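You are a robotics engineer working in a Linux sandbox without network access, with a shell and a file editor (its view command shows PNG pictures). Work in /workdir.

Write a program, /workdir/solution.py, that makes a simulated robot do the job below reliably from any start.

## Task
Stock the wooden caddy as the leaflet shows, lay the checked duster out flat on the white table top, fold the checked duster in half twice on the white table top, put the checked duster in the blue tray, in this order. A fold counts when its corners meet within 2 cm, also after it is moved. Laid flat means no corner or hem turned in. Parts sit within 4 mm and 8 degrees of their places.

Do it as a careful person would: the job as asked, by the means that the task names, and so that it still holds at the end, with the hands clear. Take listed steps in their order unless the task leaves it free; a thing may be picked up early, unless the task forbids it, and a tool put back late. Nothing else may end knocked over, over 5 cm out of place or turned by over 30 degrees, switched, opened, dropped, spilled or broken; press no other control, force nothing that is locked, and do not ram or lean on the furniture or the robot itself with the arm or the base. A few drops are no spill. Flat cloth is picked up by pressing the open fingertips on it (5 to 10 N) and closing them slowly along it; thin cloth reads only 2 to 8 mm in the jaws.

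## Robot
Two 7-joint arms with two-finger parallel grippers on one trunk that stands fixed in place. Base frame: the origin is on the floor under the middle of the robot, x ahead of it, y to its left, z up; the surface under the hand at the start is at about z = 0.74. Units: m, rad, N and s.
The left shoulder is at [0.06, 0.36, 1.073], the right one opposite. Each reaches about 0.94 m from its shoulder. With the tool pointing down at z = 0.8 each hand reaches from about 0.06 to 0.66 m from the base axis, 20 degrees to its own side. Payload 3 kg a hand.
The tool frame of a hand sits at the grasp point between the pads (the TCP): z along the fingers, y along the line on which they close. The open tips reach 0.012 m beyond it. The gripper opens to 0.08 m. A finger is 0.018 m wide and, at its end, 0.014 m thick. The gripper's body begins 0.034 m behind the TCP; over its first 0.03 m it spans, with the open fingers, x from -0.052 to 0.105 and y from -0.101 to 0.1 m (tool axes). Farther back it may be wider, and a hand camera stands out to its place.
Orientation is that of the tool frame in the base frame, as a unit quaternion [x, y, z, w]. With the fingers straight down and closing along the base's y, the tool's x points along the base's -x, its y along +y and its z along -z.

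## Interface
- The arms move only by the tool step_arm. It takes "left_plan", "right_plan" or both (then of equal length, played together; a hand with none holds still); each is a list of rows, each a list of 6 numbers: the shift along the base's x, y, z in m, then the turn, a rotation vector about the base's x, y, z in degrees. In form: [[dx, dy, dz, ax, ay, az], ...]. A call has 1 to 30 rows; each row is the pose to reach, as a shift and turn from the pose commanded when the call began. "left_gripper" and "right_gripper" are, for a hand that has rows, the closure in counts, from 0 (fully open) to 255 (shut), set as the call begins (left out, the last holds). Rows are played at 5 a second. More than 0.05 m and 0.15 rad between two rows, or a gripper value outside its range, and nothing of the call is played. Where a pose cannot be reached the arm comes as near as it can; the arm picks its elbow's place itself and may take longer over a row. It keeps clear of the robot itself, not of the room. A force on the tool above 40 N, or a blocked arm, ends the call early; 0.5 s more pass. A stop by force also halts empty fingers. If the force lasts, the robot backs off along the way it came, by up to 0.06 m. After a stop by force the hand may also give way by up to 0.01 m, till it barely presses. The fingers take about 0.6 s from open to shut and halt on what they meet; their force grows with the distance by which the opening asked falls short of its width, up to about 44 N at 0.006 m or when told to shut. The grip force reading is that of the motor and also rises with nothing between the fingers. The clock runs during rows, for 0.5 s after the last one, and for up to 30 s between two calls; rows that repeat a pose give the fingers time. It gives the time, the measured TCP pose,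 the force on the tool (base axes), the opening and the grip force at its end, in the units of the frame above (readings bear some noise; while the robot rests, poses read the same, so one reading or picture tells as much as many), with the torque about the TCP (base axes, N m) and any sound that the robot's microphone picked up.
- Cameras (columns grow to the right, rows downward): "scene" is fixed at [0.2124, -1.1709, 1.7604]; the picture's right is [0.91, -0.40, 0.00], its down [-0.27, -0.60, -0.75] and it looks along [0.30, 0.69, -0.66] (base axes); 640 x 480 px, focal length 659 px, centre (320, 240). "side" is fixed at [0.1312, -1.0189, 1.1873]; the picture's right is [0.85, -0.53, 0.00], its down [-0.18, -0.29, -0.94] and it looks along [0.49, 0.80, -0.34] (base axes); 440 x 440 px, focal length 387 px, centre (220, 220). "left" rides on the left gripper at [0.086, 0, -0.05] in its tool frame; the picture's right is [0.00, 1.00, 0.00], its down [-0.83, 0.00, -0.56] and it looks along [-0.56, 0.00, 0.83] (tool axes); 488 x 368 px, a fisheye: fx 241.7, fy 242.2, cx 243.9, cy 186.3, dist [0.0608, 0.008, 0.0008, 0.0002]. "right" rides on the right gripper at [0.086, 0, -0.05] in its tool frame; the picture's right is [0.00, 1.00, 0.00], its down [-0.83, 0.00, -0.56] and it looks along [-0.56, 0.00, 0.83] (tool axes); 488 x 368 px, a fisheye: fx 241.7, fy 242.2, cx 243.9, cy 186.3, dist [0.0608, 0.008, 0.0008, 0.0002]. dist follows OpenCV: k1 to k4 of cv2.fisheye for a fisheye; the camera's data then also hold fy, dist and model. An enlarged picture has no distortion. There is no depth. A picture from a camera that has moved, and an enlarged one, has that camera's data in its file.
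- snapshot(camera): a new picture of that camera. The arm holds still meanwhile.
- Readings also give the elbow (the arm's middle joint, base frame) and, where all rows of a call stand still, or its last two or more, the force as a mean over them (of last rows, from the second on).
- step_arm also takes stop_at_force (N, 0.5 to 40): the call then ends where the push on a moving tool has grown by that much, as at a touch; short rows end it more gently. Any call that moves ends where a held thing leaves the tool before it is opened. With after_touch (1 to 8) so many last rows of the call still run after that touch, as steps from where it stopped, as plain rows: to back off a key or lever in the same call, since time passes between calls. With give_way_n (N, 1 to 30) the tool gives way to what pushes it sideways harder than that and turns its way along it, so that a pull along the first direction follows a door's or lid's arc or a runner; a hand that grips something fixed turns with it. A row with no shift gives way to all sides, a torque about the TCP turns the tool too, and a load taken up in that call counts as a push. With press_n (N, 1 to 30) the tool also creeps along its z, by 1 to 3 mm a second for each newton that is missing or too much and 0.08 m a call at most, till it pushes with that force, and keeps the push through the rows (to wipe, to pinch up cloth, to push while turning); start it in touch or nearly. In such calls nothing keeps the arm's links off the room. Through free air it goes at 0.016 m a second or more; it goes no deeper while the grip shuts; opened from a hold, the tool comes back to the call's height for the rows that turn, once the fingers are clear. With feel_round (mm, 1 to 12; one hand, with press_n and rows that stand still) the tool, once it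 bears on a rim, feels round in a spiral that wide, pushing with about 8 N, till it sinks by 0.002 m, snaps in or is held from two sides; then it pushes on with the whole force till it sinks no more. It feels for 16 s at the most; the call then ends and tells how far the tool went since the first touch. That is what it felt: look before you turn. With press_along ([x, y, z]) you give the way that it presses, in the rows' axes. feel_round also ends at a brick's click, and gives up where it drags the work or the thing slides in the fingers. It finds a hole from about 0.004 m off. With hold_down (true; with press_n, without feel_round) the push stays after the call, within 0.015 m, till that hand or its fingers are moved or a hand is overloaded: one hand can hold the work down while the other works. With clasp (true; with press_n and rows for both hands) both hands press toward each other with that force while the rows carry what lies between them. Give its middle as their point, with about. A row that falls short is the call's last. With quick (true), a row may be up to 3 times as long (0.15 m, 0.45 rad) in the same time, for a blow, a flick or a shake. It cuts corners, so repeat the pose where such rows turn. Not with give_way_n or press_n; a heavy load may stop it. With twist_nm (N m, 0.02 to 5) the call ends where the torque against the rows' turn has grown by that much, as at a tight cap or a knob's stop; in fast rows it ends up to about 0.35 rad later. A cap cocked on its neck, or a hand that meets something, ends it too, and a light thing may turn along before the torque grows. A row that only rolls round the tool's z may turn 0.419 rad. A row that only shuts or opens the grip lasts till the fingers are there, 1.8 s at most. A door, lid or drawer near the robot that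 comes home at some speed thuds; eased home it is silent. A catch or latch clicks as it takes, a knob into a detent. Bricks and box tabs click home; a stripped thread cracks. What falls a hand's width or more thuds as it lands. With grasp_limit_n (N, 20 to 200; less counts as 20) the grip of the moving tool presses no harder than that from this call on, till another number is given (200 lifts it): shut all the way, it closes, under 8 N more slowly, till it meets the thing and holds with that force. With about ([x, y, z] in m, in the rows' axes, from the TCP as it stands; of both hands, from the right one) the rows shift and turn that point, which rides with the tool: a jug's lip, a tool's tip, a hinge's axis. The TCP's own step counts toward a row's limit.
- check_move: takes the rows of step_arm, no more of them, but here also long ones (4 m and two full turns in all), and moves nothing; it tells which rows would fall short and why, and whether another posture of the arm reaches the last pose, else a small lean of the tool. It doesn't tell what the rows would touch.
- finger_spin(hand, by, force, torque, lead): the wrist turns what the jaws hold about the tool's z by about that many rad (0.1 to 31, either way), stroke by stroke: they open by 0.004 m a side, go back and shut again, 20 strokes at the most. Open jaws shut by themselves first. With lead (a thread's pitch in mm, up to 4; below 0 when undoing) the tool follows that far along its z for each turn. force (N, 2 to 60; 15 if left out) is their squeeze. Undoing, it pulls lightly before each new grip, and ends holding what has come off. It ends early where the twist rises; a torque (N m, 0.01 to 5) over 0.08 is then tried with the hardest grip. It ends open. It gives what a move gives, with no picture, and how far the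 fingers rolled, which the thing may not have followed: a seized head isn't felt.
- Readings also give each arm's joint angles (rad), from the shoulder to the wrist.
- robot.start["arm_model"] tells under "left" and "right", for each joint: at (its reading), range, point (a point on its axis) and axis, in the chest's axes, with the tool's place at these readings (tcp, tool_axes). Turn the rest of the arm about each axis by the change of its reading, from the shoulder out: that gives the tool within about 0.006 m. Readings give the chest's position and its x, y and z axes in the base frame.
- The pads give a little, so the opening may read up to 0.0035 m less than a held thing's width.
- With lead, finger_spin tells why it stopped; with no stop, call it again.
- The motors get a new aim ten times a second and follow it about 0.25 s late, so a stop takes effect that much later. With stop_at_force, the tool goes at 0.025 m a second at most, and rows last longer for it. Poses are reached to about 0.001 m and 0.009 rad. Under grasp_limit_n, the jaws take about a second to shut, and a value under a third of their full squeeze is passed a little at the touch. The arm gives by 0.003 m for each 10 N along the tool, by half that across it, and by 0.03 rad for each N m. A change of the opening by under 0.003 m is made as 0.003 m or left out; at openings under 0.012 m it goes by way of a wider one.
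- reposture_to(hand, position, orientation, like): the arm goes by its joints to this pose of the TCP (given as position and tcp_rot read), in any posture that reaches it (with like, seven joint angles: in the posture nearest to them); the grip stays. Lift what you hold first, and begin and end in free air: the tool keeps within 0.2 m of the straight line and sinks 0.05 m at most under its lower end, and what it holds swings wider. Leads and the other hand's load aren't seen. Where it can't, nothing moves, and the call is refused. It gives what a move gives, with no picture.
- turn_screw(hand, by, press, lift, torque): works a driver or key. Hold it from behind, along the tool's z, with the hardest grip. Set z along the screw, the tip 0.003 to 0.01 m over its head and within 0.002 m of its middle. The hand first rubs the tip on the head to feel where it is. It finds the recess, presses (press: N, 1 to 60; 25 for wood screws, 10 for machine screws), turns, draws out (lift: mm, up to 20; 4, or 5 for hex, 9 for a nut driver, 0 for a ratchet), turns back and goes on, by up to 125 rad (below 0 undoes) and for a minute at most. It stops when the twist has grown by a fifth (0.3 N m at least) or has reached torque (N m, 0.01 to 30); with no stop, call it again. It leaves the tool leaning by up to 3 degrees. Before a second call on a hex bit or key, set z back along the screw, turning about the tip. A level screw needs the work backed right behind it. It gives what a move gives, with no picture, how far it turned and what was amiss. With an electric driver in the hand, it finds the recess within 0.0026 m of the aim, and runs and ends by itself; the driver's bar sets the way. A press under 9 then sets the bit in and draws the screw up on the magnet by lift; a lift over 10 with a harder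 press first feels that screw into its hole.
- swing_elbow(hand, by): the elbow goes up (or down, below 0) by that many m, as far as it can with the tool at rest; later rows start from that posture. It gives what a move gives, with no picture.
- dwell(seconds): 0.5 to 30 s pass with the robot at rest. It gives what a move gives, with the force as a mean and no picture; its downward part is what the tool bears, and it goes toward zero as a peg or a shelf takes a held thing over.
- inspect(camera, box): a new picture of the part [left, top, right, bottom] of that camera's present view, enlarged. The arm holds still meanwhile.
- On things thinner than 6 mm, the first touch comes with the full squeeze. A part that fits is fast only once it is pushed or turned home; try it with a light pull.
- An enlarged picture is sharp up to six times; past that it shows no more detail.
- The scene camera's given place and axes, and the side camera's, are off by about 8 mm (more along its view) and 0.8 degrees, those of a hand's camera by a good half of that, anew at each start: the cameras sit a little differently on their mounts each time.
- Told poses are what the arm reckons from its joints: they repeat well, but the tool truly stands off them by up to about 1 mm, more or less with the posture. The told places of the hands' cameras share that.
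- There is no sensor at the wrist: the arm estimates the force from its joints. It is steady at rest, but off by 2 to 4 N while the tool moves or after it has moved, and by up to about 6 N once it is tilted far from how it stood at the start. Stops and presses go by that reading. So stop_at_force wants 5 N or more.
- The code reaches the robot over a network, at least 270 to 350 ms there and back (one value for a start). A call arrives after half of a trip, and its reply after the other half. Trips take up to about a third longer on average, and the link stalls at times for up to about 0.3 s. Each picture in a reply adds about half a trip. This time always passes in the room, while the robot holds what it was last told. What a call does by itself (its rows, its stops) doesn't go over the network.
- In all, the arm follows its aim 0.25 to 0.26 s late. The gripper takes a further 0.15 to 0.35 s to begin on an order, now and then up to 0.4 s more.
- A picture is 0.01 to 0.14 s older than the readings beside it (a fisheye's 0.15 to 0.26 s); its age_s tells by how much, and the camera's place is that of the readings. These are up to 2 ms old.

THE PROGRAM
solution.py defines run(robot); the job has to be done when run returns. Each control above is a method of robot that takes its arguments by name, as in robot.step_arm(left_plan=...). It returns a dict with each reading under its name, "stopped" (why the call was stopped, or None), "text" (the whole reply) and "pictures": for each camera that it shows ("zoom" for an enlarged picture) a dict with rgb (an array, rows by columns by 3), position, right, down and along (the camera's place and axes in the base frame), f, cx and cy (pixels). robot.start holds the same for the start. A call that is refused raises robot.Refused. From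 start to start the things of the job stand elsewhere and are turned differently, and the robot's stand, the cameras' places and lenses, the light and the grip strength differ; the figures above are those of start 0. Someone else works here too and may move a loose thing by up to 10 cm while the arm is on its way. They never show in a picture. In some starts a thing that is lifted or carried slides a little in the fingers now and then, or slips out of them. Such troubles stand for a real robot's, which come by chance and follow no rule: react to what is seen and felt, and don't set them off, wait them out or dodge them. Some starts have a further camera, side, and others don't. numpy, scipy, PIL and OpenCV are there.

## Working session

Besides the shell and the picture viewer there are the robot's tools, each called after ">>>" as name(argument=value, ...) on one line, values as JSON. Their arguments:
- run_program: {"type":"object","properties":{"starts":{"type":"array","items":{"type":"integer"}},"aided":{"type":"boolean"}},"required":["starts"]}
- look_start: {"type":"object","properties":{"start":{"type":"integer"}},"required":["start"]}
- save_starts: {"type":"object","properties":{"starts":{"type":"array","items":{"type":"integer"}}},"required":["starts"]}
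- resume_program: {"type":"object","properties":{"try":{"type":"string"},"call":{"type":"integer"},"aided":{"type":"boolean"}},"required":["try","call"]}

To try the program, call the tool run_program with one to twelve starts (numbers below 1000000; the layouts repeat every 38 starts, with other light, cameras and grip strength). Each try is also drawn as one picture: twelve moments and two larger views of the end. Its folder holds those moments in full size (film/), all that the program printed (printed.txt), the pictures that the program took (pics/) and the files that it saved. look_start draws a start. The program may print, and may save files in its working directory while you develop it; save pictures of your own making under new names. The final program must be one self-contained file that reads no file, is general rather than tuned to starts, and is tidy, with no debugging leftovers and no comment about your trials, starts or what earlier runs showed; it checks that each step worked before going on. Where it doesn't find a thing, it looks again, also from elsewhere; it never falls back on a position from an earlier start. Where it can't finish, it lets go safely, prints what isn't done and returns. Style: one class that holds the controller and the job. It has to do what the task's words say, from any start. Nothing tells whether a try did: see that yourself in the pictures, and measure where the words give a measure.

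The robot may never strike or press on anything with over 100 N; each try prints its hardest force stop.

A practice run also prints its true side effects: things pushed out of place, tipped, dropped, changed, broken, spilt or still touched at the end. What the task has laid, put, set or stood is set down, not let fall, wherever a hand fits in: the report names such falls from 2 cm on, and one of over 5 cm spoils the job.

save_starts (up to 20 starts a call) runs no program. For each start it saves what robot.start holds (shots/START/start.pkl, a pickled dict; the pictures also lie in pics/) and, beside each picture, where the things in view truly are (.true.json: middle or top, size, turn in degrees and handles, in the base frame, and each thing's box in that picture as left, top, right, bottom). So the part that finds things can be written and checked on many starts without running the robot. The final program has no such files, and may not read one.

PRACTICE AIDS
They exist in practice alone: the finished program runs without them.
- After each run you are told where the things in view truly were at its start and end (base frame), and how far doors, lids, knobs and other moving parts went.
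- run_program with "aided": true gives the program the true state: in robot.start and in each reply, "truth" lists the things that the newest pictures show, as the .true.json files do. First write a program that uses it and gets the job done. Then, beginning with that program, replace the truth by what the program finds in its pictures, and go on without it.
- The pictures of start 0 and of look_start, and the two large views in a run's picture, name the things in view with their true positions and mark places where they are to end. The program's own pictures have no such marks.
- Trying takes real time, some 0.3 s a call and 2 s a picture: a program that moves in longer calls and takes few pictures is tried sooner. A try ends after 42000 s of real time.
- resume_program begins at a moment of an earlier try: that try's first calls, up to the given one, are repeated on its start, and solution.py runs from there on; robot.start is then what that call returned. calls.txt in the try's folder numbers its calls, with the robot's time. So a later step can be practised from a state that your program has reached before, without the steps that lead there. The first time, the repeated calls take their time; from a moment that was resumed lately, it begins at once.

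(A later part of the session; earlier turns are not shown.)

```bash
cd /workdir && cat src/i_flat.py src/j_fold.py
```

```text
    # ------------------------------------------------------------ laying the duster flat

    def trail(self, tips):
        """Lift the duster by one tip, so that it untwists, and trail it out on the table. Gives where the tip lies."""
        tips = tips[np.argsort(tips[:, 3] - 10 * length(tips[:, :2] - self.duster))[:3]]
        grips = [(0.7 * rank, np.array([*to_base(tip[:3], [-0.04, 0.0, tip[2]]), PINCH_Z + 0.01]), {hand: np.zeros(3)})
                 for rank, tip in enumerate(tips) for hand in HANDS]
        plan, end = self.plan_lay(grips, LONGEST_HANG, 0.14, [False], TIP_SPAN)
        self.pinch(plan, TIP_SPAN, 8)
        self.follow(plan, 2, 6, 0.03, settle=6)
        self.follow(plan, 6, -1, 0.025)
        self.duster = to_base(end, [-0.2, 0.0])
        self.let_go(plan, TIP_SPAN)
        return end[:2]

    def plan_stretch(self, pair, by_hem):
        """Plan to pinch two tips, the first with the left hand, lift them side by side and draw them apart."""
        pinches = np.array([tip_pinch(*pair, by_hem), tip_pinch(*pair[::-1], by_hem)])
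        across = pinches[0, :2] - pinches[1, :2]
        hold, aloft = np.array([*pinches[:, :2].mean(0), bearing(-leftward(across))]), np.array([*self.work_spot(), 0.0])
        slack = length(across) / 2 - 0.02
        tracks = {}
        for hand, pinch in zip(HANDS, pinches):
            outward = SIDE[hand] * np.pi / 2
            askew, rows = wrap(pinch[2] - hold[2] - outward), []
            for half, left_over, share, up in ((slack + 0.02, 1, 0, 0.008), (slack, 1, 0, 0.03), (slack, 0, 0, 0.25),
                                               (slack, 0, 0.5, 0.4), (slack, 0, 1, 0.4), (0.25, 0, 1, 0.4)):
                place = hold + share * (aloft - hold)
                rows.append([*to_base(place, half * heading(outward)),
                             place[2] + outward + left_over * askew + pinch[3], PINCH_Z + up])
            tracks[hand] = np.array(rows)
        return self.plan_pinches(tracks, TIP_SPAN) if abs(hold[2]) < 2.0 else None

    def spread(self, pair, plan):
        """Pinch two tips as planned, pull the duster taut between them and draw it out. Gives where they lie."""
        across = unit(pair[0, :2] - pair[1, :2])
        self.pinch(plan, TIP_SPAN, 8, {hand: -0.015 * SIDE[hand] * across for hand in HANDS})
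        self.follow(plan, 2, 6, 0.03, settle=2)
        self.follow(plan, 6, 7, 0.0065, stop_at_force=5)
        self.check_hold(HANDS)
        self.nudge({hand: (0.0, -0.006 * SIDE[hand]) for hand in HANDS})
        left, right = (self.aim[hand][:3, 3] for hand in HANDS)
        span, forward = length(left - right), -leftward(across) @ heading(pair[:, 2]).sum(0)
        hang = np.interp(span, [0.22, 0.26, 0.34, 0.38], [0.39, 0.3, 0.3, 0.25])
        print("  taut %.3f" % span, hang, round(forward, 1))
        self.note_hang()
        grips = []
        for way in (1.0, -1.0):
            hold = np.array([*(left + right)[:2] / 2, np.arccos(way), left[2]])
            grip = {hand: np.array([0.0, way * SIDE[hand] * span / 2, bearing(-leftward(self.aim[hand][:2, 1])) - hold[2]])
                    for hand in HANDS}
            grips.append((12 * max(-way * forward - 0.4, 0), hold, grip))
        plan, end = self.plan_lay(grips, hang, span + 0.12, [True, False], 0.0, [0.0])
        self.follow(plan, 1, 6, 0.03, settle=3)
        self.follow(plan, 6, -1, 0.02)
        self.duster = to_base(end, [-hang / 2, 0.0])
        self.nudge({hand: (0, 0, PINCH_Z + 0.008 - self.aim[hand][2, 3]) for hand in HANDS}, 0.015)
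        self.unpinch(HANDS, TIP_SPAN, 7)
        return [self.aim[hand][:2, 3] for hand in HANDS]

    def open_up(self, outline, handled):
        """Lift the duster and lay it down more open. handled lists the spots last held, each with its credit.

        Best are the two ends of a long hem. A tip that hung free is a corner of the duster; one that was held is
        less to be trusted. Gives the new list.
        """
        tips = tips_of(outline)
        credits = np.clip((2.5 - tips[:, 3]) / 0.8, 0, 1)
        for spot, credit in handled:
            credits[length(tips[:, :2] - spot) < 0.08] *= credit
        print("  tips", np.c_[tips[:, :2], credits].round(2).tolist())

        def merit(pair):
            line = np.linspace(*tips[pair, :2], 20)
            bare = np.mean(length(line[:, None] - outline).min(1) < 0.015)
            fit = np.interp(length(line[0] - line[-1]), [0.18, 0.3, 0.36, 0.425, 0.45], [-0.5, 0.45, 1.0, 1.0, 0.1])
            return credits[pair].sum() + fit * (0.8 + 0.6 * bare * credits[pair].max())

        best, most = None, 0.3
        if length(outline[::4, None] - outline[::4]).max() > 0.38:
            for pair in sorted(map(list, itertools.permutations(range(len(tips)), 2)), key=merit, reverse=True):
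                for by_hem, worth in ((True, merit(pair)), (False, merit(pair) - 0.2)):
                    plan = worth > most + 0.05 and self.plan_stretch(tips[pair], by_hem)
                    if plan and worth - 0.12 * self.cost_of(plan) > most:
                        best, most = (pair, plan), worth - 0.12 * self.cost_of(plan)
                        print("  pair", pair, by_hem, round(worth, 2), round(most, 2))
        if best is None:
            return [(self.trail(tips), 0.6)]
        return list(zip(self.spread(tips[best[0]], best[1]), 0.7 * credits[best[0]]))

    def sliding_room(self, corners, way):
        """How far, up to 0.2 m, the open duster can slide a way."""
        steps = np.linspace(0, 0.2, 41)
        room = self.free_room(along_sides(corners) + steps[:, None, None] * way, OVERHANG).min(1)
        return steps[np.cumprod(room >= min(room[0], 0.018) - 0.003).sum() - 1]

    def slide(self, corners, way, far):
        """Press on the open duster behind its leading hem and slide it along its weave. Gives the shift."""
        shift, middle = min(far, self.sliding_room(corners, way)) * way, corners.mean(0)
        spot = middle + (((corners - middle) @ way).max() - 0.07) * way
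        track = np.array([[*point, bearing(way), PINCH_Z + 0.008] for point in (spot, spot + shift)])
        plan = self.cheapest(self.plan_pinches({hand: track}, FULL_OPEN, np.arange(4) * np.pi / 2) for hand in HANDS)
        self.come_down(plan, FULL_OPEN)
        self.bear_down(plan, 7, shifts=dict.fromkeys(plan, shift))
        self.duster = middle + shift
        self.ease_off(plan, 7)
        self.nudge(dict.fromkeys(plan, (0, 0, HOVER)), 0.025)
        print("  slid", shift)
        return shift

    def pull_out(self, corners, lack):
        """Slide the duster away from where it is turned under by lack, so that the table draws that out."""
        ways = unit(corners - np.roll(corners, 1, 0))
        way = ways[np.argmax(ways @ lack * (2 - np.abs(ways @ heading(self.table[2]))))]
        far = 2 * length(lack) + 0.06
        back = far - self.sliding_room(corners, way)
        shift = self.slide(corners, -way, min(back, 0.08)) if back > 0.03 else 0.0
        return shift + self.slide(corners + shift, way, far)

    def homeward(self, corners):
        """The way along its weave, and how far, to slide the open duster to where it is best worked on."""
        local = to_local(self.table, corners)
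        off = np.array([0.03 - TABLE_HALF[0] - local[:, 0].min(), to_local(self.table, self.work_spot())[1] - local[:, 1].mean()])
        ways = unit(corners - np.roll(corners, 1, 0))
        along = ways @ to_base([0, 0, self.table[2]], off * (np.abs(off) > [0.025, 0.07]))
        return ways[along.argmax()], along.max()

    def lay_flat(self):
        """Open the duster up till it lies flat, with room about it. Gives its corners."""
        handled, slides = [], 0
        for _ in range(30):
            outline = self.see_duster()
            corners = to_base(sheet_fit(outline, DUSTER_HALF), rectangle(DUSTER_HALF))
            lack, flat, (way, far) = max(shortfall(outline, corners), key=length), lies_flat(outline, 0.006 + 0.002 * min(slides, 3)), self.homeward(corners)
            slides = slides + 1 if length(lack) < 0.075 else np.inf
            print("  flat", flat, lack, far)
            try:
                if not flat and slides <= 3:
                    shift = self.pull_out(corners, lack)
                elif far > 0.02 and slides <= 5:
                    shift = self.slide(corners, way, far)
                elif flat:
                    return corners_of(outline, DUSTER_HALF)
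                else:
                    handled, slides, shift = self.open_up(outline, handled), 0, 0.0
                handled = [(spot + shift, credit) for spot, credit in handled]
            except RuntimeError as trouble:
                print(f"Trouble in laying the duster out: {trouble}")
                handled += [(self.aim[hand][:2, 3], 0.6) for hand in HANDS if self.opening(hand) < THINNEST]
                self.put_down()
        raise RuntimeError("it would not lie flat")

    # ------------------------------------------------------------ folding

    @staticmethod
    def ridge_grip(left, right):
        """The hold and the grip of two hands that pinch up one ridge at two spots."""
        return (np.array([*(left + right) / 2, bearing(leftward(right - left)), PINCH_Z + 0.007]),
                {hand: np.array([0.0, SIDE[hand] * length(left - right) / 2, np.pi / 2]) for hand in HANDS})

    def fold(self, corners, half, insets):
        """Lift a sheet by the thread that halves its first side, and draw it up over the table's edge, folded.

        half gives the half sides that it is to have then, insets how far inside its near and its far edge it is
        pinched. Gives its corners, as they are seen.
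        """
        near, far = sorted(middle_thread(self.duster_view, corners), key=lambda end: end @ heading(self.table[2]))
        spots, hang = [near + insets[0] * unit(far - near), far - insets[1] * unit(far - near)], 2 * half[1]
        grips, width = [(0.0, *self.ridge_grip(*spots[::way])) for way in (1, -1)], 2 * half[0]
        plan, end = self.plan_lay(grips, hang, width, [True], FOLD_SPAN, low=0.012)
        self.pinch(plan, FOLD_SPAN, 10)
        self.follow(plan, 2, 6, 0.02, settle=4)
        self.check_hold(plan)
        self.follow(plan, 6, -1, 0.015)
        self.duster = to_base(end, [-hang / 2, 0.0])
        self.set_jaws(plan, 0.024)
        for shift in ((0, 0, 0.006), 0.05 * heading(end[2]), (0, 0, HOVER)):
            self.nudge(dict.fromkeys(plan, shift))
        return self.see_folded(half)

    def see_folded(self, half):
        """The corners of the folded duster. Its size must be what layers that meet give it."""
        corners = corners_of(self.see_duster(), half)
        excess = length(corners - np.roll(corners, -1, 0)) - np.tile(2 * half, 2)
        print("  excess", excess * 1000)
        if np.abs(excess).max() > 0.03:
            raise RuntimeError("its corners do not meet")
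        return corners

    # ------------------------------------------------------------ the tray

    def plan_drag(self, goal):
        """Plan to take the tray by one of its walls and draw it to a place."""
        start, self.tray = self.tray, None
        rows = np.array([[*place, TABLE_Z + TRAY_HEIGHT - 0.008]
                         for place in (start, (*goal[:2], start[2] + wrap(2 * (goal[2] - start[2])) / 2))])
        plans = [self.plan_pinches(tracks_of({hand: np.array([*heading(way) * (TRAY_HALF - 0.002), way + np.pi / 2])},
                                             rows), 0.04)
                 for hand in HANDS for way in np.arange(4) * np.pi / 2]
        self.tray = start
        return self.cheapest(plans)

    def see_tray(self):
        """Find the tray anew, from close by or, failing that, over the whole table."""
        view = self.look_at(self.tray, 0.36, slant=0.15)
        if not (view is not None and self.find_tray([view]) or self.find_tray(self.survey())):
            raise RuntimeError("the tray was not found")

    def drag_tray(self, goal):
        """Draw the tray over the table to a place, and see that it stands there."""
        for _ in range(4):
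            if length(self.tray[:2] - goal[:2]) < 0.015 and abs(wrap(2 * (self.tray[2] - goal[2]))) < 0.2:
                return
            plan = self.plan_drag(goal)
            self.take_up(plan)
            self.move({hand: [way["path"][0], shifted(way["path"][1], 0.03)] for hand, way in plan.items()}, opening=0.04)
            if not self.follow(plan, 1, 2, 0.005, stop_at_force=8):
                self.set_jaws(plan, 0.0, grasp_limit_n=200)
                self.follow(plan, 2, 3, 0.02)
                self.tray = goal
            self.let_go(plan, 0.04)
            self.see_tray()
        raise RuntimeError("the tray would not go to its place")

    def plan_stow(self, corners, tray):
        """Plan to pinch the folded duster behind its last fold and draw it in over the near rim of a tray."""
        right, left = max((corners[:2], corners[2:]), key=lambda side: side.sum(0) @ heading(self.table[2]))
        yaw = bearing(leftward(right - left))
        edge = to_base([*left, yaw], [0.0, to_local([*left, yaw], corners.mean(0))[1], yaw])
        hold, grip = self.ridge_grip(*to_base(edge, [[-self.margin, way * (DUSTER_HALF[0] / 2 - 0.022)] for way in (1, -1)]))
        yaw += wrap(2 * (tray[2] - yaw)) / 2
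        wall = to_base([*tray[:2], yaw], [-TRAY_HALF[0], 0.0, yaw])
        rows = [[*to_base(place, [ahead, 0.0, place[2]]), PINCH_Z + up] for place, ahead, up in (
            (hold, 0.0, 0.007), (hold, -0.018, 0.05), (hold, -0.03, 0.116), (wall, -0.04, 0.116), (wall, -0.04, 0.071),
            (wall, 0.0, 0.066), (wall, 0.04, 0.04), (wall, 0.09, 0.03), (wall, 0.19, 0.028), (wall, 0.172, 0.011))]
        now, self.tray = self.tray, tray
        plan = self.plan_pinches(tracks_of(grip, np.array(rows)), STACK_SPAN)
        self.tray = now
        return plan

    def stow(self, corners, home):
        """Put the folded duster in the tray: at its home if both hands get there, else beside the duster."""
        along = to_local(self.table, corners)[:, 1].min() - TRAY_HALF[1]
        for place in [home, *self.on_table([-0.19, -0.15], along - np.array([0.03, 0.06]), [0.0, -0.2, -0.4])]:
            if side_gap(block(place, TRAY_HALF, 0), along_sides(corners)).min() > 0.02 and self.plan_stow(corners, place):
                break
        else:
            raise RuntimeError("the hands cannot reach into the tray")
        self.drag_tray(place)
        plan = self.cheapest([self.plan_stow(self.see_folded(DUSTER_HALF / 2), self.tray)])
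        self.pinch(plan, STACK_SPAN, 12)
        self.follow(plan, 2, 6, 0.02, settle=2)
        self.check_hold(plan)
        self.follow(plan, 6, -2, 0.015)
        self.follow(plan, -2, -1, 0.008)
        self.duster = self.tray[:2]
        self.unpinch(plan, STACK_SPAN, 12)
        if not within(self.tray, TRAY_HALF + 0.005, self.see_folded(DUSTER_HALF / 2)).all():
            raise RuntimeError("it does not lie in the tray")
```

```bash
cd /workdir && cat src/f_stock.py; cat dev/hook.py dev/c17.py dev/c19.py dev/r3.py
```

```text
    # ------------------------------------------------------------ stocking the caddy

    def plan_handling(self, hand, held, parts, spins, without=None, gaps=(0.0,)):
        """Plan the way straight down from carrying height to where a part rests as one of parts.

        held is the part's pose in the tool frame, spins are the turns about its axis to choose from.
        Where the hand does not fit, the way may end short by one of gaps.
        """
        choices = []
        for part in parts:
            lift = max(CARRY_Z - hull_of(part, 0.0)[:, 2].min(), 0.05)
            for spin, short in grid(spins, gaps):
                low = pose_of(part) @ upright((0, 0, 0), spin) @ np.linalg.inv(held)
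                if low[2, 2] < -0.5:
                    choices.append((150 * short + 3 * abs(low[2, 1]),
                                    [shifted(low, up) for up in (lift, short + 0.03, short)]))
        obstacles = [*self.obstacles(without), block(self.table, TABLE_HALF, TABLE_Z - 0.001)]
        return self.plan({hand: choices}, 2 * part.shape.radius + JAW_PLAY, 0.002, obstacles) if choices else None

    def plan_seating(self, hand, held, step):
        """Plan the way of a held part down into its seat."""
        gaps = (0.0, 0.006, 0.011, 0.015) if step.shape is ROLL else (0.0, 0.005)
        return self.plan_handling(hand, held, [step._replace(spot=to_base(self.caddy, step.spot))], SPINS, gaps=gaps)

    def plan_standing(self, hand, held, step):
        """Plan the way of a held part down to stand on a free spot."""
        return self.plan_handling(hand, held, [step._replace(spot=self.free_spot())], SPINS, gaps=(0.0, 0.017))

    def plan_laying(self, hand, held, step):
        """Plan the way of a held part down to lie on a free spot, end on to the table's edge."""
        middle = self.free_spot() + [0, 0, step.shape.radius]
        parts = [step._replace(spot=middle - axis * step.shape.height / 2, axis=axis)
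                 for axis in circle([0, 0, 0], 1, 24) if axis[:2] @ heading(self.table[2]) < -0.9]
        return self.plan_handling(hand, held, parts, (0.0, np.pi))

    def free_spot(self):
        """A spot of the table with room about it, in easy reach of both hands."""
        spots = self.on_table(np.arange(-0.26, 0.1, 0.02), np.arange(-0.5, 0.6, 0.02), [0.0])[:, :2]
        inland = 0.7 * (TABLE_HALF - np.abs(to_local(self.table, spots))).min(1)
        room = np.min([inland, *(side_gap(obstacle, spots) for obstacle in self.obstacles())], 0)
        strain = sum(np.maximum(np.abs(length(spots - self.arms[hand]["points"][0, :2]) - 0.55) - 0.1, 0) for hand in HANDS)
        return at_height(spots[np.argmax(np.minimum(room, 0.15) - 0.3 * strain)], TABLE_Z)

    def plan_pick(self, part, step):
        """Plan to take a part so that it can be seated or, failing that, be set down for a better grip.

        Gives the plan, the part's pose in the tool frame, and the planner for putting it down.
        """
        shape, grips, picks = part.shape, [], {}
        if stands(part):
            ends = (self.plan_seating, self.plan_standing)
            for lean in (0.0, 0.25, -0.25, 0.38, 0.5, -0.5, 0.62, -0.62, 0.75):
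                grips.append((2 * abs(lean), tool_pose([0, 0, shape.grip], 0.0, (lean, 0.0))))
        else:
            ends = (self.plan_standing, self.plan_laying)
            for lean in np.outer([0.0, 0.3, 0.6, 0.7, 0.8, 1.57, 2.35, 2.45, 2.55], [1, -1]).ravel()[1:]:
                along = shape.height / 2 + 0.6 * np.cos(lean) * (shape.grip - shape.height / 2)
                grips.append((abs(abs(lean) - np.arccos(np.clip(part.axis[2], -1, 1))),
                              tool_pose([0, 0, along], 0.0, (lean, 0.0))))
        versions = [part, flipped(part)] if shape.bore and not stands(part) else [part]
        for end in ends:
            best, least = None, np.inf
            for key, ((cost, grip), hand) in enumerate(itertools.product(grips, HANDS)):
                cost, held = cost + length(part.spot[:2] - self.arms[hand]["points"][0, :2]), np.linalg.inv(grip)
                if cost < least and key not in picks:
                    picks[key] = self.plan_handling(hand, held, versions, SPINS, without=part)
                put = cost < least and picks[key] and end(hand, held, step)
                if put and cost + picks[key][hand]["cost"] + put[hand]["cost"] < least:
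                    best, least = (picks[key], held, end), cost + picks[key][hand]["cost"] + put[hand]["cost"]
            if best:
                return best
        raise RuntimeError("no hand can get at it")

    def locate(self, step, mishap):
        """A loose part of the sort that a step needs. After a mishap it is sought about that spot first."""
        known = [part for part in self.loose if part[:2] == step[:2]]
        if known and mishap is None:
            return min(known, key=lambda part: (stands(part), length(part.spot - self.free_spot())))
        for offset in (None, 0.0, 0.06, -0.06) if mishap is not None else (0.0, 0.06, -0.06):
            if offset is None:
                views = [view for view in [self.look_at(mishap, 0.3, slant=0.2)] if view is not None]
                for view in views:
                    self.follow_caddy(view)
            else:
                views = self.survey(offset)
                self.take_stock(views)
                self.loose = [part for part in self.loose if part[:2] != step[:2]]
            for spot in self.stray_spots(views, step.colour) if views else ():
                part = self.examine(step, spot)
                if part is not None:
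                    self.loose = [other for other in self.loose if length(middle_of(other) - middle_of(part)) > 0.03]
                    self.loose.append(part)
                    self.find_parts(views)
                    return part
        raise RuntimeError("it was not found")

    def holds(self, hand, shape):
        """Whether the jaws stand as wide as a part."""
        return abs(self.opening(hand) - 2 * shape.radius + 0.003) < 0.0065

    def pick_part(self, part, plan, held, sure=False):
        """Take up a part as planned. Gives its pose in the tool frame, or None if it seems to have been moved."""
        (hand, way), = plan.items()
        self.take_up(plan)
        if not sure:
            self.find_parts([self.look(hand)])
        shifts = [now.spot - part.spot for now in self.loose if now[:2] == part[:2]]
        if not shifts or length(shifts).min() > 0.005:
            return None
        top, near, low = (shifted(pose, level=min(shifts, key=length)) for pose in way["path"])
        self.move({hand: [top, near]}, opening=2 * part.shape.radius + JAW_PLAY)
        self.loose = [other for other in self.loose if length(middle_of(other) - middle_of(part)) > 0.012]
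        if self.move({hand: [low]}, step=0.005, stop_at_force=8):
            raise RuntimeError("the fingers met something on the way down")
        self.set_jaws([hand], 0.0, grasp_limit_n=30)
        if not self.holds(hand, part.shape):
            self.release(hand, part.shape)
            raise RuntimeError("the fingers did not close on it")
        held = np.linalg.inv(self.pose(hand)) @ low @ held
        held[1, 3] = 0.0
        shell = [circle([0, 0, up], part.shape.radius - 0.007, 8) for up in (0.007, part.shape.height - 0.007)]
        self.load[hand] = np.insert(transform(held, np.vstack(shell)), 3, 0.009, 1)
        self.move({hand: [near, top]}, step=0.025)
        return held

    def follow_caddy(self, view):
        """The caddy's exact pose in a view that shows it, also if it has been moved; else None."""
        pose = self.fit_caddy(view)
        if pose is None:
            nearby = self.caddy + grid(*[np.arange(-0.12, 0.13, 0.015)] * 2, np.arange(-0.75, 0.8, 0.15))
            pose = self.fit_caddy(view) if self.find_caddy([view], nearby) else None
        return pose

    def held_pose(self, view, shape, held):
        """The pose of a held part in the tool frame, as the camera of that hand sees it; it may have slid."""
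        whole, expected = dict(view, image=view["whole"]), view["tool"] @ held
        steady, share = self.fit_part(whole, shape, expected, (0.002, 0.002, 0, 0, 0, 0))
        slid, slid_share = self.fit_part(whole, shape, expected, (0.004, 0.002, 0.004, 0, 0.1, 0), (14, 10, 6, 4, 2))
        print("  held", (np.linalg.inv(expected) @ steady)[:2, 3] * 1000, round(share, 2), (np.linalg.inv(expected) @ slid)[:3, 3] * 1000, np.degrees(slid[:2, 2]), round(slid_share, 2))
        return np.linalg.inv(view["tool"]) @ (slid if slid_share > max(share + 0.25, 0.55) else steady)

    def insert(self, hand, held, seat, mouth, short):
        """Lower a held part through the mouth of its seat, feeling for it if need be. Tells whether it went in."""
        for _ in range(3):
            miss = at_height(seat, mouth + 0.004) - (self.pose(hand) @ held)[:3, 3]
            if length(miss[:2]) < 0.001 and abs(miss[2]) < 0.003:
                break
            self.move({hand: [shifted(self.aim[hand], up, miss) for up in (0.0, miss[2])]}, 0.025, settle=1)
        for again in (False, True):
            if again and (self.pose(hand) @ held)[2, 3] > mouth - 0.003:
                self.move({hand: [self.aim[hand]]}, settle=2, press_n=8, feel_round=4, press_along=[0, 0, -1])
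            sink = (self.pose(hand) @ held)[2, 3] - seat[2] - short
            self.move({hand: [shifted(self.aim[hand], -sink)]}, 0.005, stop_at_force=7 + 7 * again)
            print("  left", ((self.pose(hand) @ held)[:3, 3] - seat) * 1000, short)
            if (self.pose(hand) @ held)[2, 3] < seat[2] + short + 0.005:
                return True
        return False

    def carry(self, hand, shape, plan):
        """Carry a held part to the start of a plan."""
        if plan is None:
            raise RuntimeError("the hand cannot put it there")
        self.take_up(plan)
        if not self.holds(hand, shape):
            raise RuntimeError("it slipped from the fingers")

    def seat_part(self, hand, held, step):
        """Set a held part in its seat, let go, and see that it sits there."""
        for _ in range(4):
            plan, planned = self.plan_seating(hand, held, step), to_base(self.caddy, step.spot)
            self.carry(hand, step.shape, plan)
            view, before = self.look(hand), held
            self.note_held(view, held, step)
            caddy, held = self.follow_caddy(view), self.held_pose(view, step.shape, held)
            if caddy is None:
                self.take_stock(self.survey())
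            elif length(transform(caddy, step.spot) - planned) < 0.008 and length(turn_between(before, held)) < 0.07:
                top, _, low = plan[hand]["path"]
                short = max((low @ before)[2, 3] - step.spot[2], 0.0)
                if self.insert(hand, held, transform(caddy, step.spot), step.shape.mouth, short):
                    break
                self.move({hand: [shifted(self.aim[hand], top[2, 3] - self.aim[hand][2, 3])]}, 0.02)
        else:
            raise RuntimeError("it would not go into its seat")
        self.release(hand, step.shape)
        if not self.sits(self.look(hand), step):
            raise RuntimeError("it does not sit in its place")

    def sits(self, view, step):
        """Whether a view shows the top of a step's part just where it belongs."""
        self.follow_caddy(view)
        shape, seat = step.shape, upright(to_base(self.caddy, step.spot))
        strokes = np.vstack([rim([0, 0, shape.height], radius) for radius in (shape.radius, shape.bore) if radius])
        pose, share = fit_edges(view, strokes, seat, (0.002, 0.002, 0, 0, 0, 0))
        face = transform(pose, circle([0, 0, shape.height], shape.radius - 0.004))
        filled = np.nan_to_num(sample(view, face, tint(view["whole"], step.colour))).mean()
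        print("  sits", (pose - seat)[:2, 3] * 1000, share, filled)
        return share > 0.28 and filled > 0.7 and length((pose - seat)[:2, 3]) < 0.0035

    def set_down(self, hand, held, step, planner):
        """Set a held part down on the table, where the planner finds room."""
        plan = planner(hand, held, step)
        self.carry(hand, step.shape, plan)
        _, near, low = plan[hand]["path"]
        self.move({hand: [near, shifted(low, 0.012)]}, 0.025)
        self.move({hand: [shifted(low, -0.002)]}, 0.004, stop_at_force=6)
        self.release(hand, step.shape)
        rest = low @ held
        self.loose.append(step._replace(spot=rest[:3, 3], axis=rest[:3, 2]))

    def release(self, hand, shape):
        """Let go of a part and rise clear of it."""
        self.set_jaws([hand], 2 * shape.radius + JAW_PLAY)
        self.load[hand] = np.empty((0, 4))
        self.rise(hand)

    def rise(self, hand):
        """Take a hand straight up till it is over all the things on the table."""
        if self.aim[hand][2, 3] < CARRY_Z + 0.03:
            self.move({hand: [shifted(self.aim[hand], CARRY_Z + 0.04 - self.aim[hand][2, 3])]}, 0.03)

    def stock_part(self, step):
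        """Bring a part into its seat: regrip it where need be, and seek it again after a mishap."""
        mishap, doubted = None, np.zeros(3)
        for _ in range(12):
            part, hand = self.locate(step, mishap), None
            if part.axis[2] > 0.99 and length(part.spot - to_base(self.caddy, step.spot)) < 0.004:
                self.loose = [other for other in self.loose if other is not part]
                break
            plan, held, end = self.plan_pick(part, step)
            (hand,), mishap = plan, None
            print("  plan", hand, end.__name__, np.degrees(np.arccos(-held[2, 2])))
            try:
                held = self.pick_part(part, plan, held, sure=length(part.spot - doubted) < 0.005)
                if held is None:
                    doubted = part.spot
                    self.loose = [other for other in self.loose if length(other.spot - part.spot) > 0.003]
                    mishap = part.spot if self.missing(*step[:2]) > 0 else None
                elif step.shape is POT and stands(part) and self.opening(hand) < 2 * POT.rims[0][0] + 0.0005:
                    self.turn_over(hand, part)
                elif end == self.plan_seating:
                    self.seat_part(hand, held, step)
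                    break
                else:
                    self.set_down(hand, held, step, end)
            except RuntimeError as trouble:
                print(f"Trouble with the {step.colour} {step.shape.name}: {trouble}")
                self.note_trouble(step)
                if len(self.load[hand]) and self.holds(hand, step.shape):
                    self.rise(hand)
                    self.set_down(hand, held, step, self.plan_standing if end == self.plan_seating else end)
                else:
                    self.load[hand], mishap = np.empty((0, 4)), self.aim[hand][:3, 3]
                    self.rise(hand)
                    self.set_jaws([hand], FULL_OPEN)
        else:
            raise RuntimeError("it kept going astray")
        self.seated.append(step)

    def turn_over(self, hand, part):
        """Put back a pot whose slim end has shown that it stands on its lid, so that it can be turned."""
        self.move({hand: [shifted(self.aim[hand], TABLE_Z + POT.grip + 0.012 - self.aim[hand][2, 3])]}, 0.025)
        self.move({hand: [shifted(self.aim[hand], -0.014)]}, 0.004, stop_at_force=6)
        self.release(hand, POT)
        self.loose.append(flipped(part))

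import sys, time, pickle, traceback
def setup(robot):
    sys.stdout=open('log.txt','w',buffering=1); np.set_printoptions(precision=4,suppress=True,linewidth=200)
    job=Job(robot); job.t0=time.time(); job.ncall=0; job.truth={}
    order=job.order
    def logged(control,**a):
        r=order(control,**a); job.ncall+=1
        for t in r.get('truth') or []:
            o=job.truth.get(t['name']); job.truth[t['name']]=t
            if o and 'centre' in t and 'tape' not in t['name'] and length(np.subtract(o['centre'],t['centre']))>0.012 and max(o['centre'][2],t['centre'][2])<(0.8 if 'leaf' not in t['name'] else 2): print('  MOVED',t['name'],o['centre'],t['centre'],o.get('yaw'),t.get('yaw'),'tilt',t.get('tilt'))
        if r.get('truth'): job.truths=r['truth']
        H=[h for h in HANDS if h+'_plan' in a or a.get('hand')==h]
        print('#%d %.1f/%.0f'%(job.ncall,job.readings['t'],time.time()-job.t0),control[:4],a.get('camera',''),*[f"{h[0]} n{len(a.get(h+'_plan',[]))} p{job.readings[h+'_position']} f{job.readings[h+'_contact_force']} w{job.opening(h)}" for h in H],
              'dq %.2f'%np.abs(job.joints(a['hand'])-a['like']).max() if 'like' in a else '',*[k for k in a if k in('press_n','stop_at_force','feel_round')],r.get('stopped') or '')
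        return r
    job.order=logged
    def note_held(view,held,step):
        c=transform(view['tool']@held,[0,0,step.shape.height/2]); T=[t for t in getattr(job,'truths',[]) if step.shape.name in t['name'] and step.colour in t['name']]
        if T:
            t=min(T,key=lambda t:length(t['centre']-c)); d=(t['centre']-c)@(view['tool']@held)[:3,:3]
            if length(d)>0.003 or t['tilt']>3:
                print('  SLID',d*1000,t['tilt']); job.saved.setdefault('slid',[]).append((view,held,step[0],step[1][0],t))
    def note_trouble(step):
        job.order('snapshot',camera='scene')
        print('  TRUTH',[(t['centre'],t['tilt']) for t in getattr(job,'truths',[]) if step.shape.name in t['name'] and step.colour in t['name']])
    def note_stray(views,step,spot):
        T=[t for t in getattr(job,'truths',[]) if step.shape.name in t['name'] and step.colour in t['name']]
        print('  STRAY TRUTH',[(t['centre'],t['tilt']) for t in T]); job.nstray=getattr(job,'nstray',0)+1
        dump('stray%d'%job.nstray,dict(views=views,step=STOCK.index(step),spot=spot,truth=T,state=state(job),wide=getattr(job,'wide',None)))
    spots=job.stray_spots
    def stray_spots(views,colour): job.wide=views; return spots(views,colour)
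    job.stray_spots=stray_spots
    def note_duster(views,outline):
        job.ndust=getattr(job,'ndust',0)+1; d=job.truth.get('checked duster')
        if d: D=np.array(d['own_corners']); print('  DUSTER',job.ndust,D[:,:2].tolist(),'adj',np.round(length(D-np.roll(D,-1,0))*1000),d['top_z'],d['lies_open'])
        dump('dust%02d'%job.ndust,dict(views=[{k:v for k,v in w.items() if k!='whole'} for w in views],outline=outline,truth=d,state=state(job),call=job.ncall))
    job.note_duster=note_duster; job.note_hang=job.note_action=lambda:None
    job.note_stray=note_stray; job.note_held=note_held; job.note_trouble=note_trouble
    return job
def pack(x):
    if isinstance(x,dict): return {k:(v.astype(np.float16) if k in('image','whole') else pack(v)) for k,v in x.items()}
    if isinstance(x,(list,tuple)): return [pack(v) for v in x]
    return x
def dump(name,x): pickle.dump(pack(x),open(name+'.pkl','wb'))
def state(j):
    d={k:getattr(j,k,None) for k in ('table','tray','leaflet','caddy','heap','duster','home','mount','gains','rest','arms')}
    d['loose']=[(p.colour,p.shape.name,p.spot,p.axis) for p in j.loose]; d['seated']=[STOCK.index(p) for p in j.seated]; return d
def restore(j,d):
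    SH={s.name:s for s in (SPOOL,POT,ROLL)}
    for k,v in d.items(): setattr(j,k,v)
    j.loose=[Part(c,SH[n],np.array(s),np.array(a)) for c,n,s,a in d['loose']]; j.seated=[STOCK[i] for i in d['seated']]
def resume(robot):
    import base64
    st=robot.start
    if 'left_position' not in st: st=dict(st,**robot.dwell(seconds=0.5))
    S=pickle.loads(base64.b64decode(STATES)); key=min(S,key=lambda k:np.abs(np.r_[st['left_position'],st['right_position']]-k).sum())
    Job.arm_model=lambda s,h:S[key]['arms'][h]
    class R:
        start=st
        def __getattr__(s,k): return getattr(robot,k)
    job=setup(R()); restore(job,S[key]); return job
def duster(job,cam='scene'):
    job.order('snapshot',camera=cam); d=job.truth['checked duster']; print('   duster',d['own_corners'],d['top_z'],d['lies_open']); return np.array(d['own_corners'])
def spread(C): return length(C[:,None]-C).max()
def layers(job,yaw,tag):
    job.order('snapshot',camera='scene'); d=job.truth['checked duster']; D=np.array(d['own_corners']); R=np.c_[to_local([*D.mean(0)[:2],yaw],D),D[:,2]-D[:,2].mean()]
    print('  L',tag,np.round(R*1000).astype(int).tolist(),'adj',np.round(length(D-np.roll(D,-1,0))*1000),'max %.0f'%(1000*spread(D)),d['top_z'],d['lies_open']); return D
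def watch(job,zoom=None):
    order=job.order
    def watched(control,**a):
        r=order(control,**a)
        if control=='step_arm':
            l,q=job.pose('left')[:3,3],job.pose('right')[:3,3]
            if zoom:
                for h in HANDS: order('inspect',camera=h,box=zoom)
            else: order('snapshot',camera='scene')
            d=job.truth['checked duster']; D=np.array(d['own_corners'])
            print('  W%d'%job.ncall,np.round(np.c_[to_local([*(l+q)[:2]/2,bearing(-leftward((l-q)[:2]))],D),D[:,2]-l[2]]*1000).astype(int).tolist(),d['top_z'],'z%.3f'%l[2],[job.opening(h) for h in HANDS])
        return r
    job.order=watched
def run(robot):
    job=resume(robot)
    try:
        C=job.lay_flat()
        C=job.fold(C,DUSTER_HALF[::-1]/[1,2])
        C=job.fold(C,DUSTER_HALF/2)
        job.stow(C,job.home); job.drag_tray(job.home)
    except Exception: traceback.print_exc(file=sys.stdout)
    dump('state',state(job))
def run(robot):
    job=resume(robot); job.tray=job.on_table([-0.15],[-0.54],[0.0])[0]; job.duster=np.array([0.53,-0.33])
    ch=job.check_hold
    def check(H): print('  w',[job.opening(h) for h in H]); ch(H)
    job.check_hold=check
    try:
        C=job.see_folded(DUSTER_HALF[::-1]/[1,2])
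        C=job.fold(C,DUSTER_HALF/2,(0.015,0.036))
        for job.margin in (0.05,0.04,0.03,0.06):
            plan=job.plan_stow(C,job.on_table([-0.19],[-0.1],[0.0])[0])
            job.pinch(plan, STACK_SPAN, 12); job.follow(plan, 2, 6, 0.02, settle=2); job.check_hold(plan); job.follow(plan, 6, -2, 0.015)
            for h in HANDS: job.order('inspect',camera=h,box=[134,108,354,328])
            job.follow(plan, -2, -1, 0.008); job.unpinch(plan, STACK_SPAN, 12); job.duster=(job.aim['left']+job.aim['right'])[:2,3]/2
            C=job.see_folded(DUSTER_HALF/2)
    except Exception: traceback.print_exc(file=sys.stdout)
    dump('state',state(job))
def run(robot):
    job=setup(robot)
    try:
        job.get_bearings(); print(job.table,job.leaflet,job.caddy,job.marks)
        for step in STOCK:
            print('=====',step[0],step[1][0]); job.marks=[]
            print('RESULT',job.stock_part(step))
        job.saved['end']=job.look_at(job.caddy[:2],0.25)
    except Exception: traceback.print_exc(file=sys.stdout)
    dump("state",state(job)); dump("slid",job.saved.get("slid")); return
    job.saved.update(table=job.table,caddy=job.caddy,tray=job.tray,leaflet=job.leaflet); dump('saved',job.saved)
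```

```bash
cd /workdir && cat src/e_parts.py; cat tools/build.sh tools/brief.sh tools/states.py
```

```text
    # ------------------------------------------------------------ seeing the caddy and its parts

    def caddy_obstacles(self, without=None):
        """The caddy and the parts as obstacles; till the caddy is found, the whole table counts as that high."""
        if self.caddy is None:
            return [block(self.table, TABLE_HALF, POST_Z)]
        return [block(self.caddy, BOARD_HALF, BOARD_Z),
                block([*to_base(self.caddy, POST_XY), 0.0], (0, 0), POST_Z, POST_RADIUS),
                *(block([*to_base(self.caddy, part.spot)[:2], 0.0], (0, 0), PEG_Z, PEG_RADIUS)
                  for part in STOCK if part.shape is SPOOL),
                *(block_of(part) for part in self.loose + self.in_caddy() if part is not without),
                *([] if self.heap is None else [self.heap])]

    def in_caddy(self):
        """The parts that are seated, with their spots in the base frame."""
        return [part._replace(spot=to_base(self.caddy, part.spot)) for part in self.seated]

    def find_caddy(self, views, places):
        """Find the caddy by its pattern of colours, searching from places. Tells whether it was seen."""
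        marks = {"amber": [at_height(grid([-0.06, 0.0, 0.06], [-0.118, -0.06, 0.005, 0.063, 0.118]), BOARD_Z)]}
        for part in STOCK[:-3]:
            z = part.spot[2] + part.shape.height if part in self.seated else (part.spot[2] + BOARD_Z) / 2
            marks.setdefault(part.colour, []).append(circle([*part.spot[:2], z], 0.016 if part.shape.bore else 0.006, 6))
        layers = [(view, tint(view["image"], colour), np.vstack(points))
                  for colour, points in marks.items() for view in views if colour != "white"]

        def likeness(places, _):
            found = np.hstack([sample(view, to_base(places[:, None], points), image) for view, image, points in layers])
            return np.nansum(found, 1, keepdims=True) / np.maximum(np.isfinite(found).sum(1, keepdims=True), 35)

        place, marks = best_place(likeness, places, 0.016, 0.003, BOARD_HALF[1])
        self.contrast = marks
        if marks[0] > 0.5:
            self.caddy = place
        return marks[0] > 0.5

    def fit_caddy(self, view):
        """The caddy's exact pose in a view, or None if it is not seen about where it stood."""
        outline = along_sides(at_height(rectangle(BOARD_HALF), BOARD_Z))
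        strokes = [np.stack([outline[:-4], outline[4:]], 1), rim([*POST_XY, POST_Z], POST_RADIUS - 0.0025, 20)]
        for part in STOCK:
            if part.shape is SPOOL:
                strokes.append(rim(part.spot, DISC_RADIUS))
            if part.shape is POT:
                strokes += [rim([*part.spot[:2], BOARD_Z], HOLE_RADIUS), rim([DOT_X, part.spot[1], BOARD_Z], DOT_RADIUS)]
        start = upright([*self.caddy[:2], 0.0], self.caddy[2])
        pose, share = fit_edges(view, np.vstack(strokes), start, (0.005, 0.005, 0, 0, 0, 0.05))
        self.share = share
        if share < 0.35:
            return None
        self.caddy = np.array([*pose[:2, 3], bearing(pose[:2, 0])])
        return pose

    def find_heap(self, views):
        """Find the crumpled duster, as the largest patch of reddish checks, and keep it as an obstacle."""
        spots = level_grid(self.table, 0.78, 0.004, TABLE_Z + 0.02)
        votes = []
        for view in views:
            vote = sample(view, spots, reddish(view["image"]) * ~self.on_leaflet(view))
            votes.append(np.where(unit(view["frame"][:3, 3] - spots)[..., 2] > 0.65, vote - 0.4, np.nan))
        checks = (np.nansum(votes, 0) > 0) & within(self.table, TABLE_HALF, spots) & ~within(self.caddy, BOARD_HALF, spots)
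        patches, count = ndimage.label(ndimage.binary_closing(checks, iterations=2))
        if count:
            patch = patches == 1 + np.bincount(patches.ravel())[1:].argmax()
            middle, sides, turn = cv2.minAreaRect(np.float32(spots[patch, :2]))
            self.heap = block([*middle, np.radians(turn)], np.array(sides) / 2 - 0.03, HEAP_Z, 0.035)

    def accounted_for(self, view, colour):
        """The pixels of a view where things already known may show a colour."""
        hulls = [hull_of(part) for part in self.loose + self.in_caddy() if colour in (part.colour, "white")]
        for part in STOCK:
            if part.colour == colour and part.shape is not ROLL:
                radius = DISC_RADIUS if part.shape is SPOOL else HOLE_RADIUS
                hulls.append(circle(to_base(self.caddy, [*part.spot[:2], BOARD_Z]), radius + 0.002))
            if part[:2] == (colour, POT):
                hulls.append(circle(to_base(self.caddy, [DOT_X, part.spot[1], BOARD_Z]), DOT_RADIUS + 0.002))
        if colour == "amber":
            hulls += [hull_of_block(wood) for wood in self.caddy_obstacles()[:6]]
        if colour == "blue":
            hulls.append(hull_of_block(block(self.tray, TRAY_HALF, TABLE_Z + TRAY_HEIGHT), 0.005))
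        if colour in ("red", "white") and self.heap is not None:
            hulls.append(hull_of_block(self.heap))
        beyond_table = colour in ("blue", "white") and ~within(self.table, TABLE_HALF - 0.006, ground(view))
        return covered(view, hulls) | beyond_table

    def on_leaflet(self, view):
        """The pixels of a view that the leaflet takes up."""
        return covered(view, [] if self.leaflet is None else [to_base(self.leaflet, along_sides(self.leaflet_card()))])

    def part_marks(self, view, raster, colour, shape):
        """How well a view bears out that a part's top lies at each point of a 2 mm raster; NaN if it cannot tell."""
        share = tint(view["image"], colour) * (colour == "white" or ~self.accounted_for(view, colour))
        layers = np.dstack([share, view["image"].max(-1), self.on_leaflet(view)])
        share, value, on_card = np.moveaxis(np.nan_to_num(sample(view, raster, layers), nan=-1.0), -1, 0)
        usable = (value >= 0) & (unit(view["frame"][:3, 3] - raster)[..., 2] > 0.55)
        if self.leaflet is not None:
            usable &= (on_card <= 0) | (to_local(self.leaflet, raster)[..., 0] < 0.01)
        radius, bore = shape.radius / 0.002, shape.bore / 0.002
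        face = (bore + 1 if bore else -1, radius - 1)
        light = np.maximum(ring_mean(value, *face), 1)
        if colour == "white":
            beyond = np.clip((ring_mean(value, radius + 1, radius + 3) / light - 0.8) / 0.3, 0, 1)
        else:
            beyond = ring_mean(share, radius + 1, radius + 3)
        if shape is SPOOL:
            middle = np.clip(1.5 * ring_mean(value, -1, bore - 1) / light - 0.6, 0, 1)
        else:
            middle = ring_mean(share, -1, bore - 1) if bore else np.abs(ring_mean(value, -1, 2) / light - 1)
        usable = ring_mean(np.float32(usable), -1, radius + 2) > 0.98
        usable &= within(self.table, TABLE_HALF - 0.005, raster) & ~within(self.caddy, BOARD_HALF, raster)
        return np.where(usable, ring_mean(share, *face) - 0.6 * beyond - 1.2 * middle, np.nan)

    def find_parts(self, views):
        """Bring the list of standing parts up to date, as far as views show the table."""
        eyes = np.array([view["frame"][:3, 3] for view in views])
        reach = 1.4 * (eyes[:, 2:] - TABLE_Z) + 0.02
        low = np.clip((to_local(self.table, eyes) - reach).min(0), -TABLE_HALF - 0.05, TABLE_HALF - 0.1)
        high = np.clip((to_local(self.table, eyes) + reach).max(0), low + 0.1, TABLE_HALF + 0.03)
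        spots = to_base(self.table, np.stack(np.meshgrid(*map(np.arange, low, high, (0.002, 0.002))), -1))
        for colour, shape in dict.fromkeys(part[:2] for part in STOCK):
            before = [part for part in self.loose if part[:2] == (colour, shape) and stands(part)]
            self.loose = [part for part in self.loose if part[:2] != (colour, shape) or not stands(part)]
            wanted = self.missing(colour, shape)
            if wanted <= 0:
                continue
            raster = at_height(spots, TABLE_Z + shape.height)
            marks = np.array([self.part_marks(view, raster, colour, shape) for view in views])
            weights = length(eyes[:, None, None] - raster) ** -6 * np.isfinite(marks)
            marks, seen = np.nansum(marks * weights, 0) / (weights.sum(0) + 1e-9), spots[weights.any(0)]
            found = []
            while len(found) < wanted and marks.max() > 0.6:
                peak = np.unravel_index(marks.argmax(), marks.shape)
                pose, _ = self.fit_part(views[weights[(..., *peak)].argmax()], shape,
                                        upright(at_height(spots[peak], TABLE_Z)), (0.003, 0.003, 0, 0, 0, 0))
                self.marks = getattr(self, "marks", []) + [round(float(marks.max()), 2)]
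                found.append(Part(colour, shape, pose[:3, 3]))
                marks[length(spots - spots[peak]) < 1.8 * shape.radius] = 0
            found += [part for part in before if (length(seen - part.spot[:2]) < 0.008).sum() < 45
                      and all(length(part.spot - new.spot) > 0.03 for new in found)]
            self.loose += found[:wanted]

    def missing(self, colour, shape):
        """How many parts of a sort are neither seated nor known to be anywhere else."""
        wanted, known = ([part[:2] for part in parts].count((colour, shape)) for parts in (STOCK, self.seated + self.loose))
        return wanted - known

    @staticmethod
    def fit_part(view, shape, pose, freedom, reaches=(4, 2.5, 2)):
        """The exact pose of a part whose foot is about at pose, and how well its edges bear that out."""
        eye = transform(np.linalg.inv(pose), view["frame"][:3, 3])
        foot = rim([0, 0, shape.rims[0][1]], shape.rims[0][0], 90)
        strokes = [foot[unit(foot[:, 0, :2]) @ eye[:2] > shape.radius + 0.3 * length(eye[:2])],
                   rim([0, 0, shape.height], shape.radius, 60)]
        strokes += [rim([0, 0, shape.height], shape.bore, 20)] if shape.bore else []
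        return fit_edges(view, np.vstack(strokes), pose, freedom, reaches)

    def stray_signs(self, view, colour, scale):
        """From 0 to 1 for each pixel: whether it shows a thing of a colour that is not accounted for.

        scale is the size in pixels of a spool's ridges, by which a white spool is told from the table.
        """
        image, known = view["image"], self.accounted_for(view, colour)
        signs = np.nan_to_num(tint(image, colour))
        if colour == "amber":
            known &= covered(view, map(hull_of, self.loose + self.in_caddy())) | (image[..., 2] > 0.38 * image[..., 0])
        if colour == "white":
            grey = np.log(view["whole"].mean(-1) + 20)
            detail = np.abs(cv2.GaussianBlur(grey, (0, 0), 0.2 * scale) - cv2.GaussianBlur(grey, (0, 0), 0.5 * scale))
            neutral = np.ptp(image, axis=-1) < 0.16 * image.max(-1) + 6
            among_neutral = ndimage.minimum_filter(neutral & ~known, round(2 * scale) | 1)
            edges = np.uint8((detail > 0.02) & among_neutral)
            backdrop = covered(view, [to_base(place, along_sides(at_height(rectangle(half - 0.004), z)))
                                      for place, half, z in ((self.caddy, BOARD_HALF, BOARD_Z),
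                                                             (self.tray, TRAY_HALF - 0.008, TABLE_Z))])
            signs = np.float32((cv2.morphologyEx(edges, cv2.MORPH_CLOSE, disc(round(4 * scale) // 2)) > 0) | (backdrop & neutral))
        return signs * ~(known | ndimage.maximum_filter(self.on_leaflet(view), round(3 * scale)))

    def stray_spots(self, views, colour):
        """The likeliest spots of a thing of a colour that is not accounted for, the best first."""
        spots = level_grid(self.table, 0.78, 0.004, TABLE_Z + 0.028)
        signs = []
        for view in views:
            layers = np.dstack([self.stray_signs(view, colour, 3), view["image"][..., 0]])
            sign, seen = np.moveaxis(sample(view, spots, layers), -1, 0)
            signs.append(np.where(np.isfinite(seen) & (unit(view["frame"][:3, 3] - spots)[..., 2] > 0.6), sign, np.nan))
        marks = ring_mean(np.nansum(signs, 0) / np.maximum(np.isfinite(signs).sum(0), 1), -1, 5)
        marks *= within(self.table, TABLE_HALF, spots)
        found = []
        while len(found) < 2 and marks.max() > 0.25:
            found.append(spots[np.unravel_index(marks.argmax(), marks.shape)])
            print("  stray spot", found[-1], marks.max())
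            marks[length(spots - found[-1]) < 0.05] = 0
        return found

    def silhouette(self, view, colour, spot):
        """Per pixel of an enlarged view: 1 on the stray part about a spot, -1 off it, 0 where it cannot be told."""
        scale = 0.004 * view["focal"][0] / length(spot - view["frame"][:3, 3])
        signs = ndimage.binary_opening(self.stray_signs(view, colour, scale) > 0.5, iterations=round(0.6 * scale))
        blobs, count = ndimage.label(ndimage.maximum_filter(signs, round(5 * scale)))
        inside = np.zeros(signs.shape, np.uint8)
        if count:
            signs &= blobs == np.bincount(blobs[signs]).argmax()
            cv2.fillConvexPoly(inside, cv2.convexHull(cv2.findNonZero(np.uint8(signs))), 1)
        in_front = [hull_of_block(thing) for thing in self.caddy_obstacles()[1:]
                    if length(thing[:2] - view["frame"][:2, 3]) < length(spot[:2] - view["frame"][:2, 3])]
        unsure = covered(view, in_front) | self.on_leaflet(view) | np.isnan(view["image"][..., 0])
        return np.where(inside, 1.0, np.where(unsure | self.accounted_for(view, colour), -0.05, -1.0))

    def fit_stray(self, views, step, spot):
        """The part, in any attitude, whose outline best fits what enlarged views show about a spot, or None."""
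        layers = [cv2.resize(self.silhouette(view, step.colour, spot), None, fx=0.25, fy=0.25,
                             interpolation=cv2.INTER_AREA) for view in views]

        def parts(guesses):
            axis = unit(guesses[..., 3:])
            return Part(step.colour, step.shape, guesses[..., :3] - axis * step.shape.height / 2, axis)

        def likeness(guesses):
            total, hulls = np.zeros(len(guesses)), hull_of(parts(guesses), 0.0)
            for view, layer in zip(views, layers):
                for k, outline in enumerate(np.int32(4 * project(view, hulls) - 6)):
                    mask = cv2.fillConvexPoly(np.zeros(layer.shape, np.uint8), cv2.convexHull(outline), 1, shift=4)
                    total[k] += layer[mask > 0].sum()
            return total / max(sum(layer[layer > 0].sum() for layer in layers), 1)

        chance = np.random.default_rng(0)
        axes = [(0, 0, 1), (0, 0, -1), *circle([0, 0, 0], 1, 12), *circle([0, 0, 1], 1, 6), *circle([0, 0, -1], 1, 6)]
        guesses = np.hstack([np.tile(spot, (len(axes), 1)), 0.03 * unit(axes)])
        for spread in np.geomspace(0.008, 0.0003, 30):
            trials = guesses[:, None] + spread * chance.normal(size=(len(guesses), 20, 6)) * (np.arange(20) > 0)[:, None]
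            marks = likeness(np.concatenate(trials)).reshape(len(guesses), -1)
            order = np.argsort(-marks.max(1))[:max(len(guesses) - 1, 4)]
            guesses = trials[order, marks.argmax(1)[order]]
        part = parts(guesses[0])
        print("  stray", middle_of(part), part.axis, marks.max(1)[order])
        if marks.max() < 0.65 or hull_of(part, 0.0)[:, 2].min() < TABLE_Z - 0.008:
            return None
        return flipped(part) if step.shape.bore and part.axis[2] < 0 else part

    def examine(self, step, spot):
        """Look closely from several sides at a stray part about a spot. Gives it as it lies, or None."""
        outward, views = bearing(spot[:2]), []
        for turn, slant in ((0.0, 0.15), (-1.1, 0.7), (0.9, 0.7)):
            view = self.look_at(spot, 0.21, yaw=outward + turn, slant=slant)
            if view is not None:
                views.append(self.enlarge(view, spot, 0.06))
        self.note_stray(views, step, spot)
        part = self.fit_stray(views, step, spot) if len(views) > 1 else None
        if part is None or hull_of(part, 0.0)[:, 2].min() > TABLE_Z + 0.0035 or 0.15 < abs(part.axis[2]) < 0.98:
            return part
        axis = unit(part.axis * ([0, 0, 1] if abs(part.axis[2]) > 0.5 else [1, 1, 0]))
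        middle = at_height(middle_of(part), TABLE_Z + (part.shape.height / 2 if axis[2] else part.shape.radius))
        return part._replace(spot=middle - axis * part.shape.height / 2, axis=axis)

#!/bin/bash
cd /workdir; cat src/[a-y]_*.py "$@" > solution.py; python3 -c "import ast;ast.parse(open('solution.py').read())"
cd /workdir; for r in ${1:-$(ls -d runs/* | tail -1)}; do echo $r; grep -v "^#[0-9]* [0-9./]* \(snap\|insp\|repo\)" $r/log.txt | grep "${2:-^[^#]\|stopped\|left the}" | grep -v "MOVED\|  held\|  left \[\|  sits\|  plan \|SLID\|stop_at_force" | sed 's/np.float64//g;s/np.int64//g' | cut -c1-${3:-180}; done
# usage: states.py item...   item = truth:34 | runs/xxx   -> dev/states.py
import re,base64
exec(open('/workdir/tools/lib.py').read())
S={}
for a in sys.argv[1:]:
    if a.startswith('truth:'): S[(0,)*6]=state(truth_job(int(a[6:])))
    else:
        a,_,n=a.partition('@'); log=open(a+'/log.txt').read()
        if n: log=log[:log.find('\n#%d '%(int(n)+1))]
        key=sum((eval((re.findall(' %s n\\d+ p(\\[.*?\\])'%h,log) or ['[0,0,0]'])[-1]) for h in 'lr'),[])
        S[tuple(key)]=pickle.load(open(a+'/state.pkl','rb'))
open('/workdir/dev/states.py','w').write('STATES=%r\n'%base64.b64encode(pickle.dumps(S)))
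```

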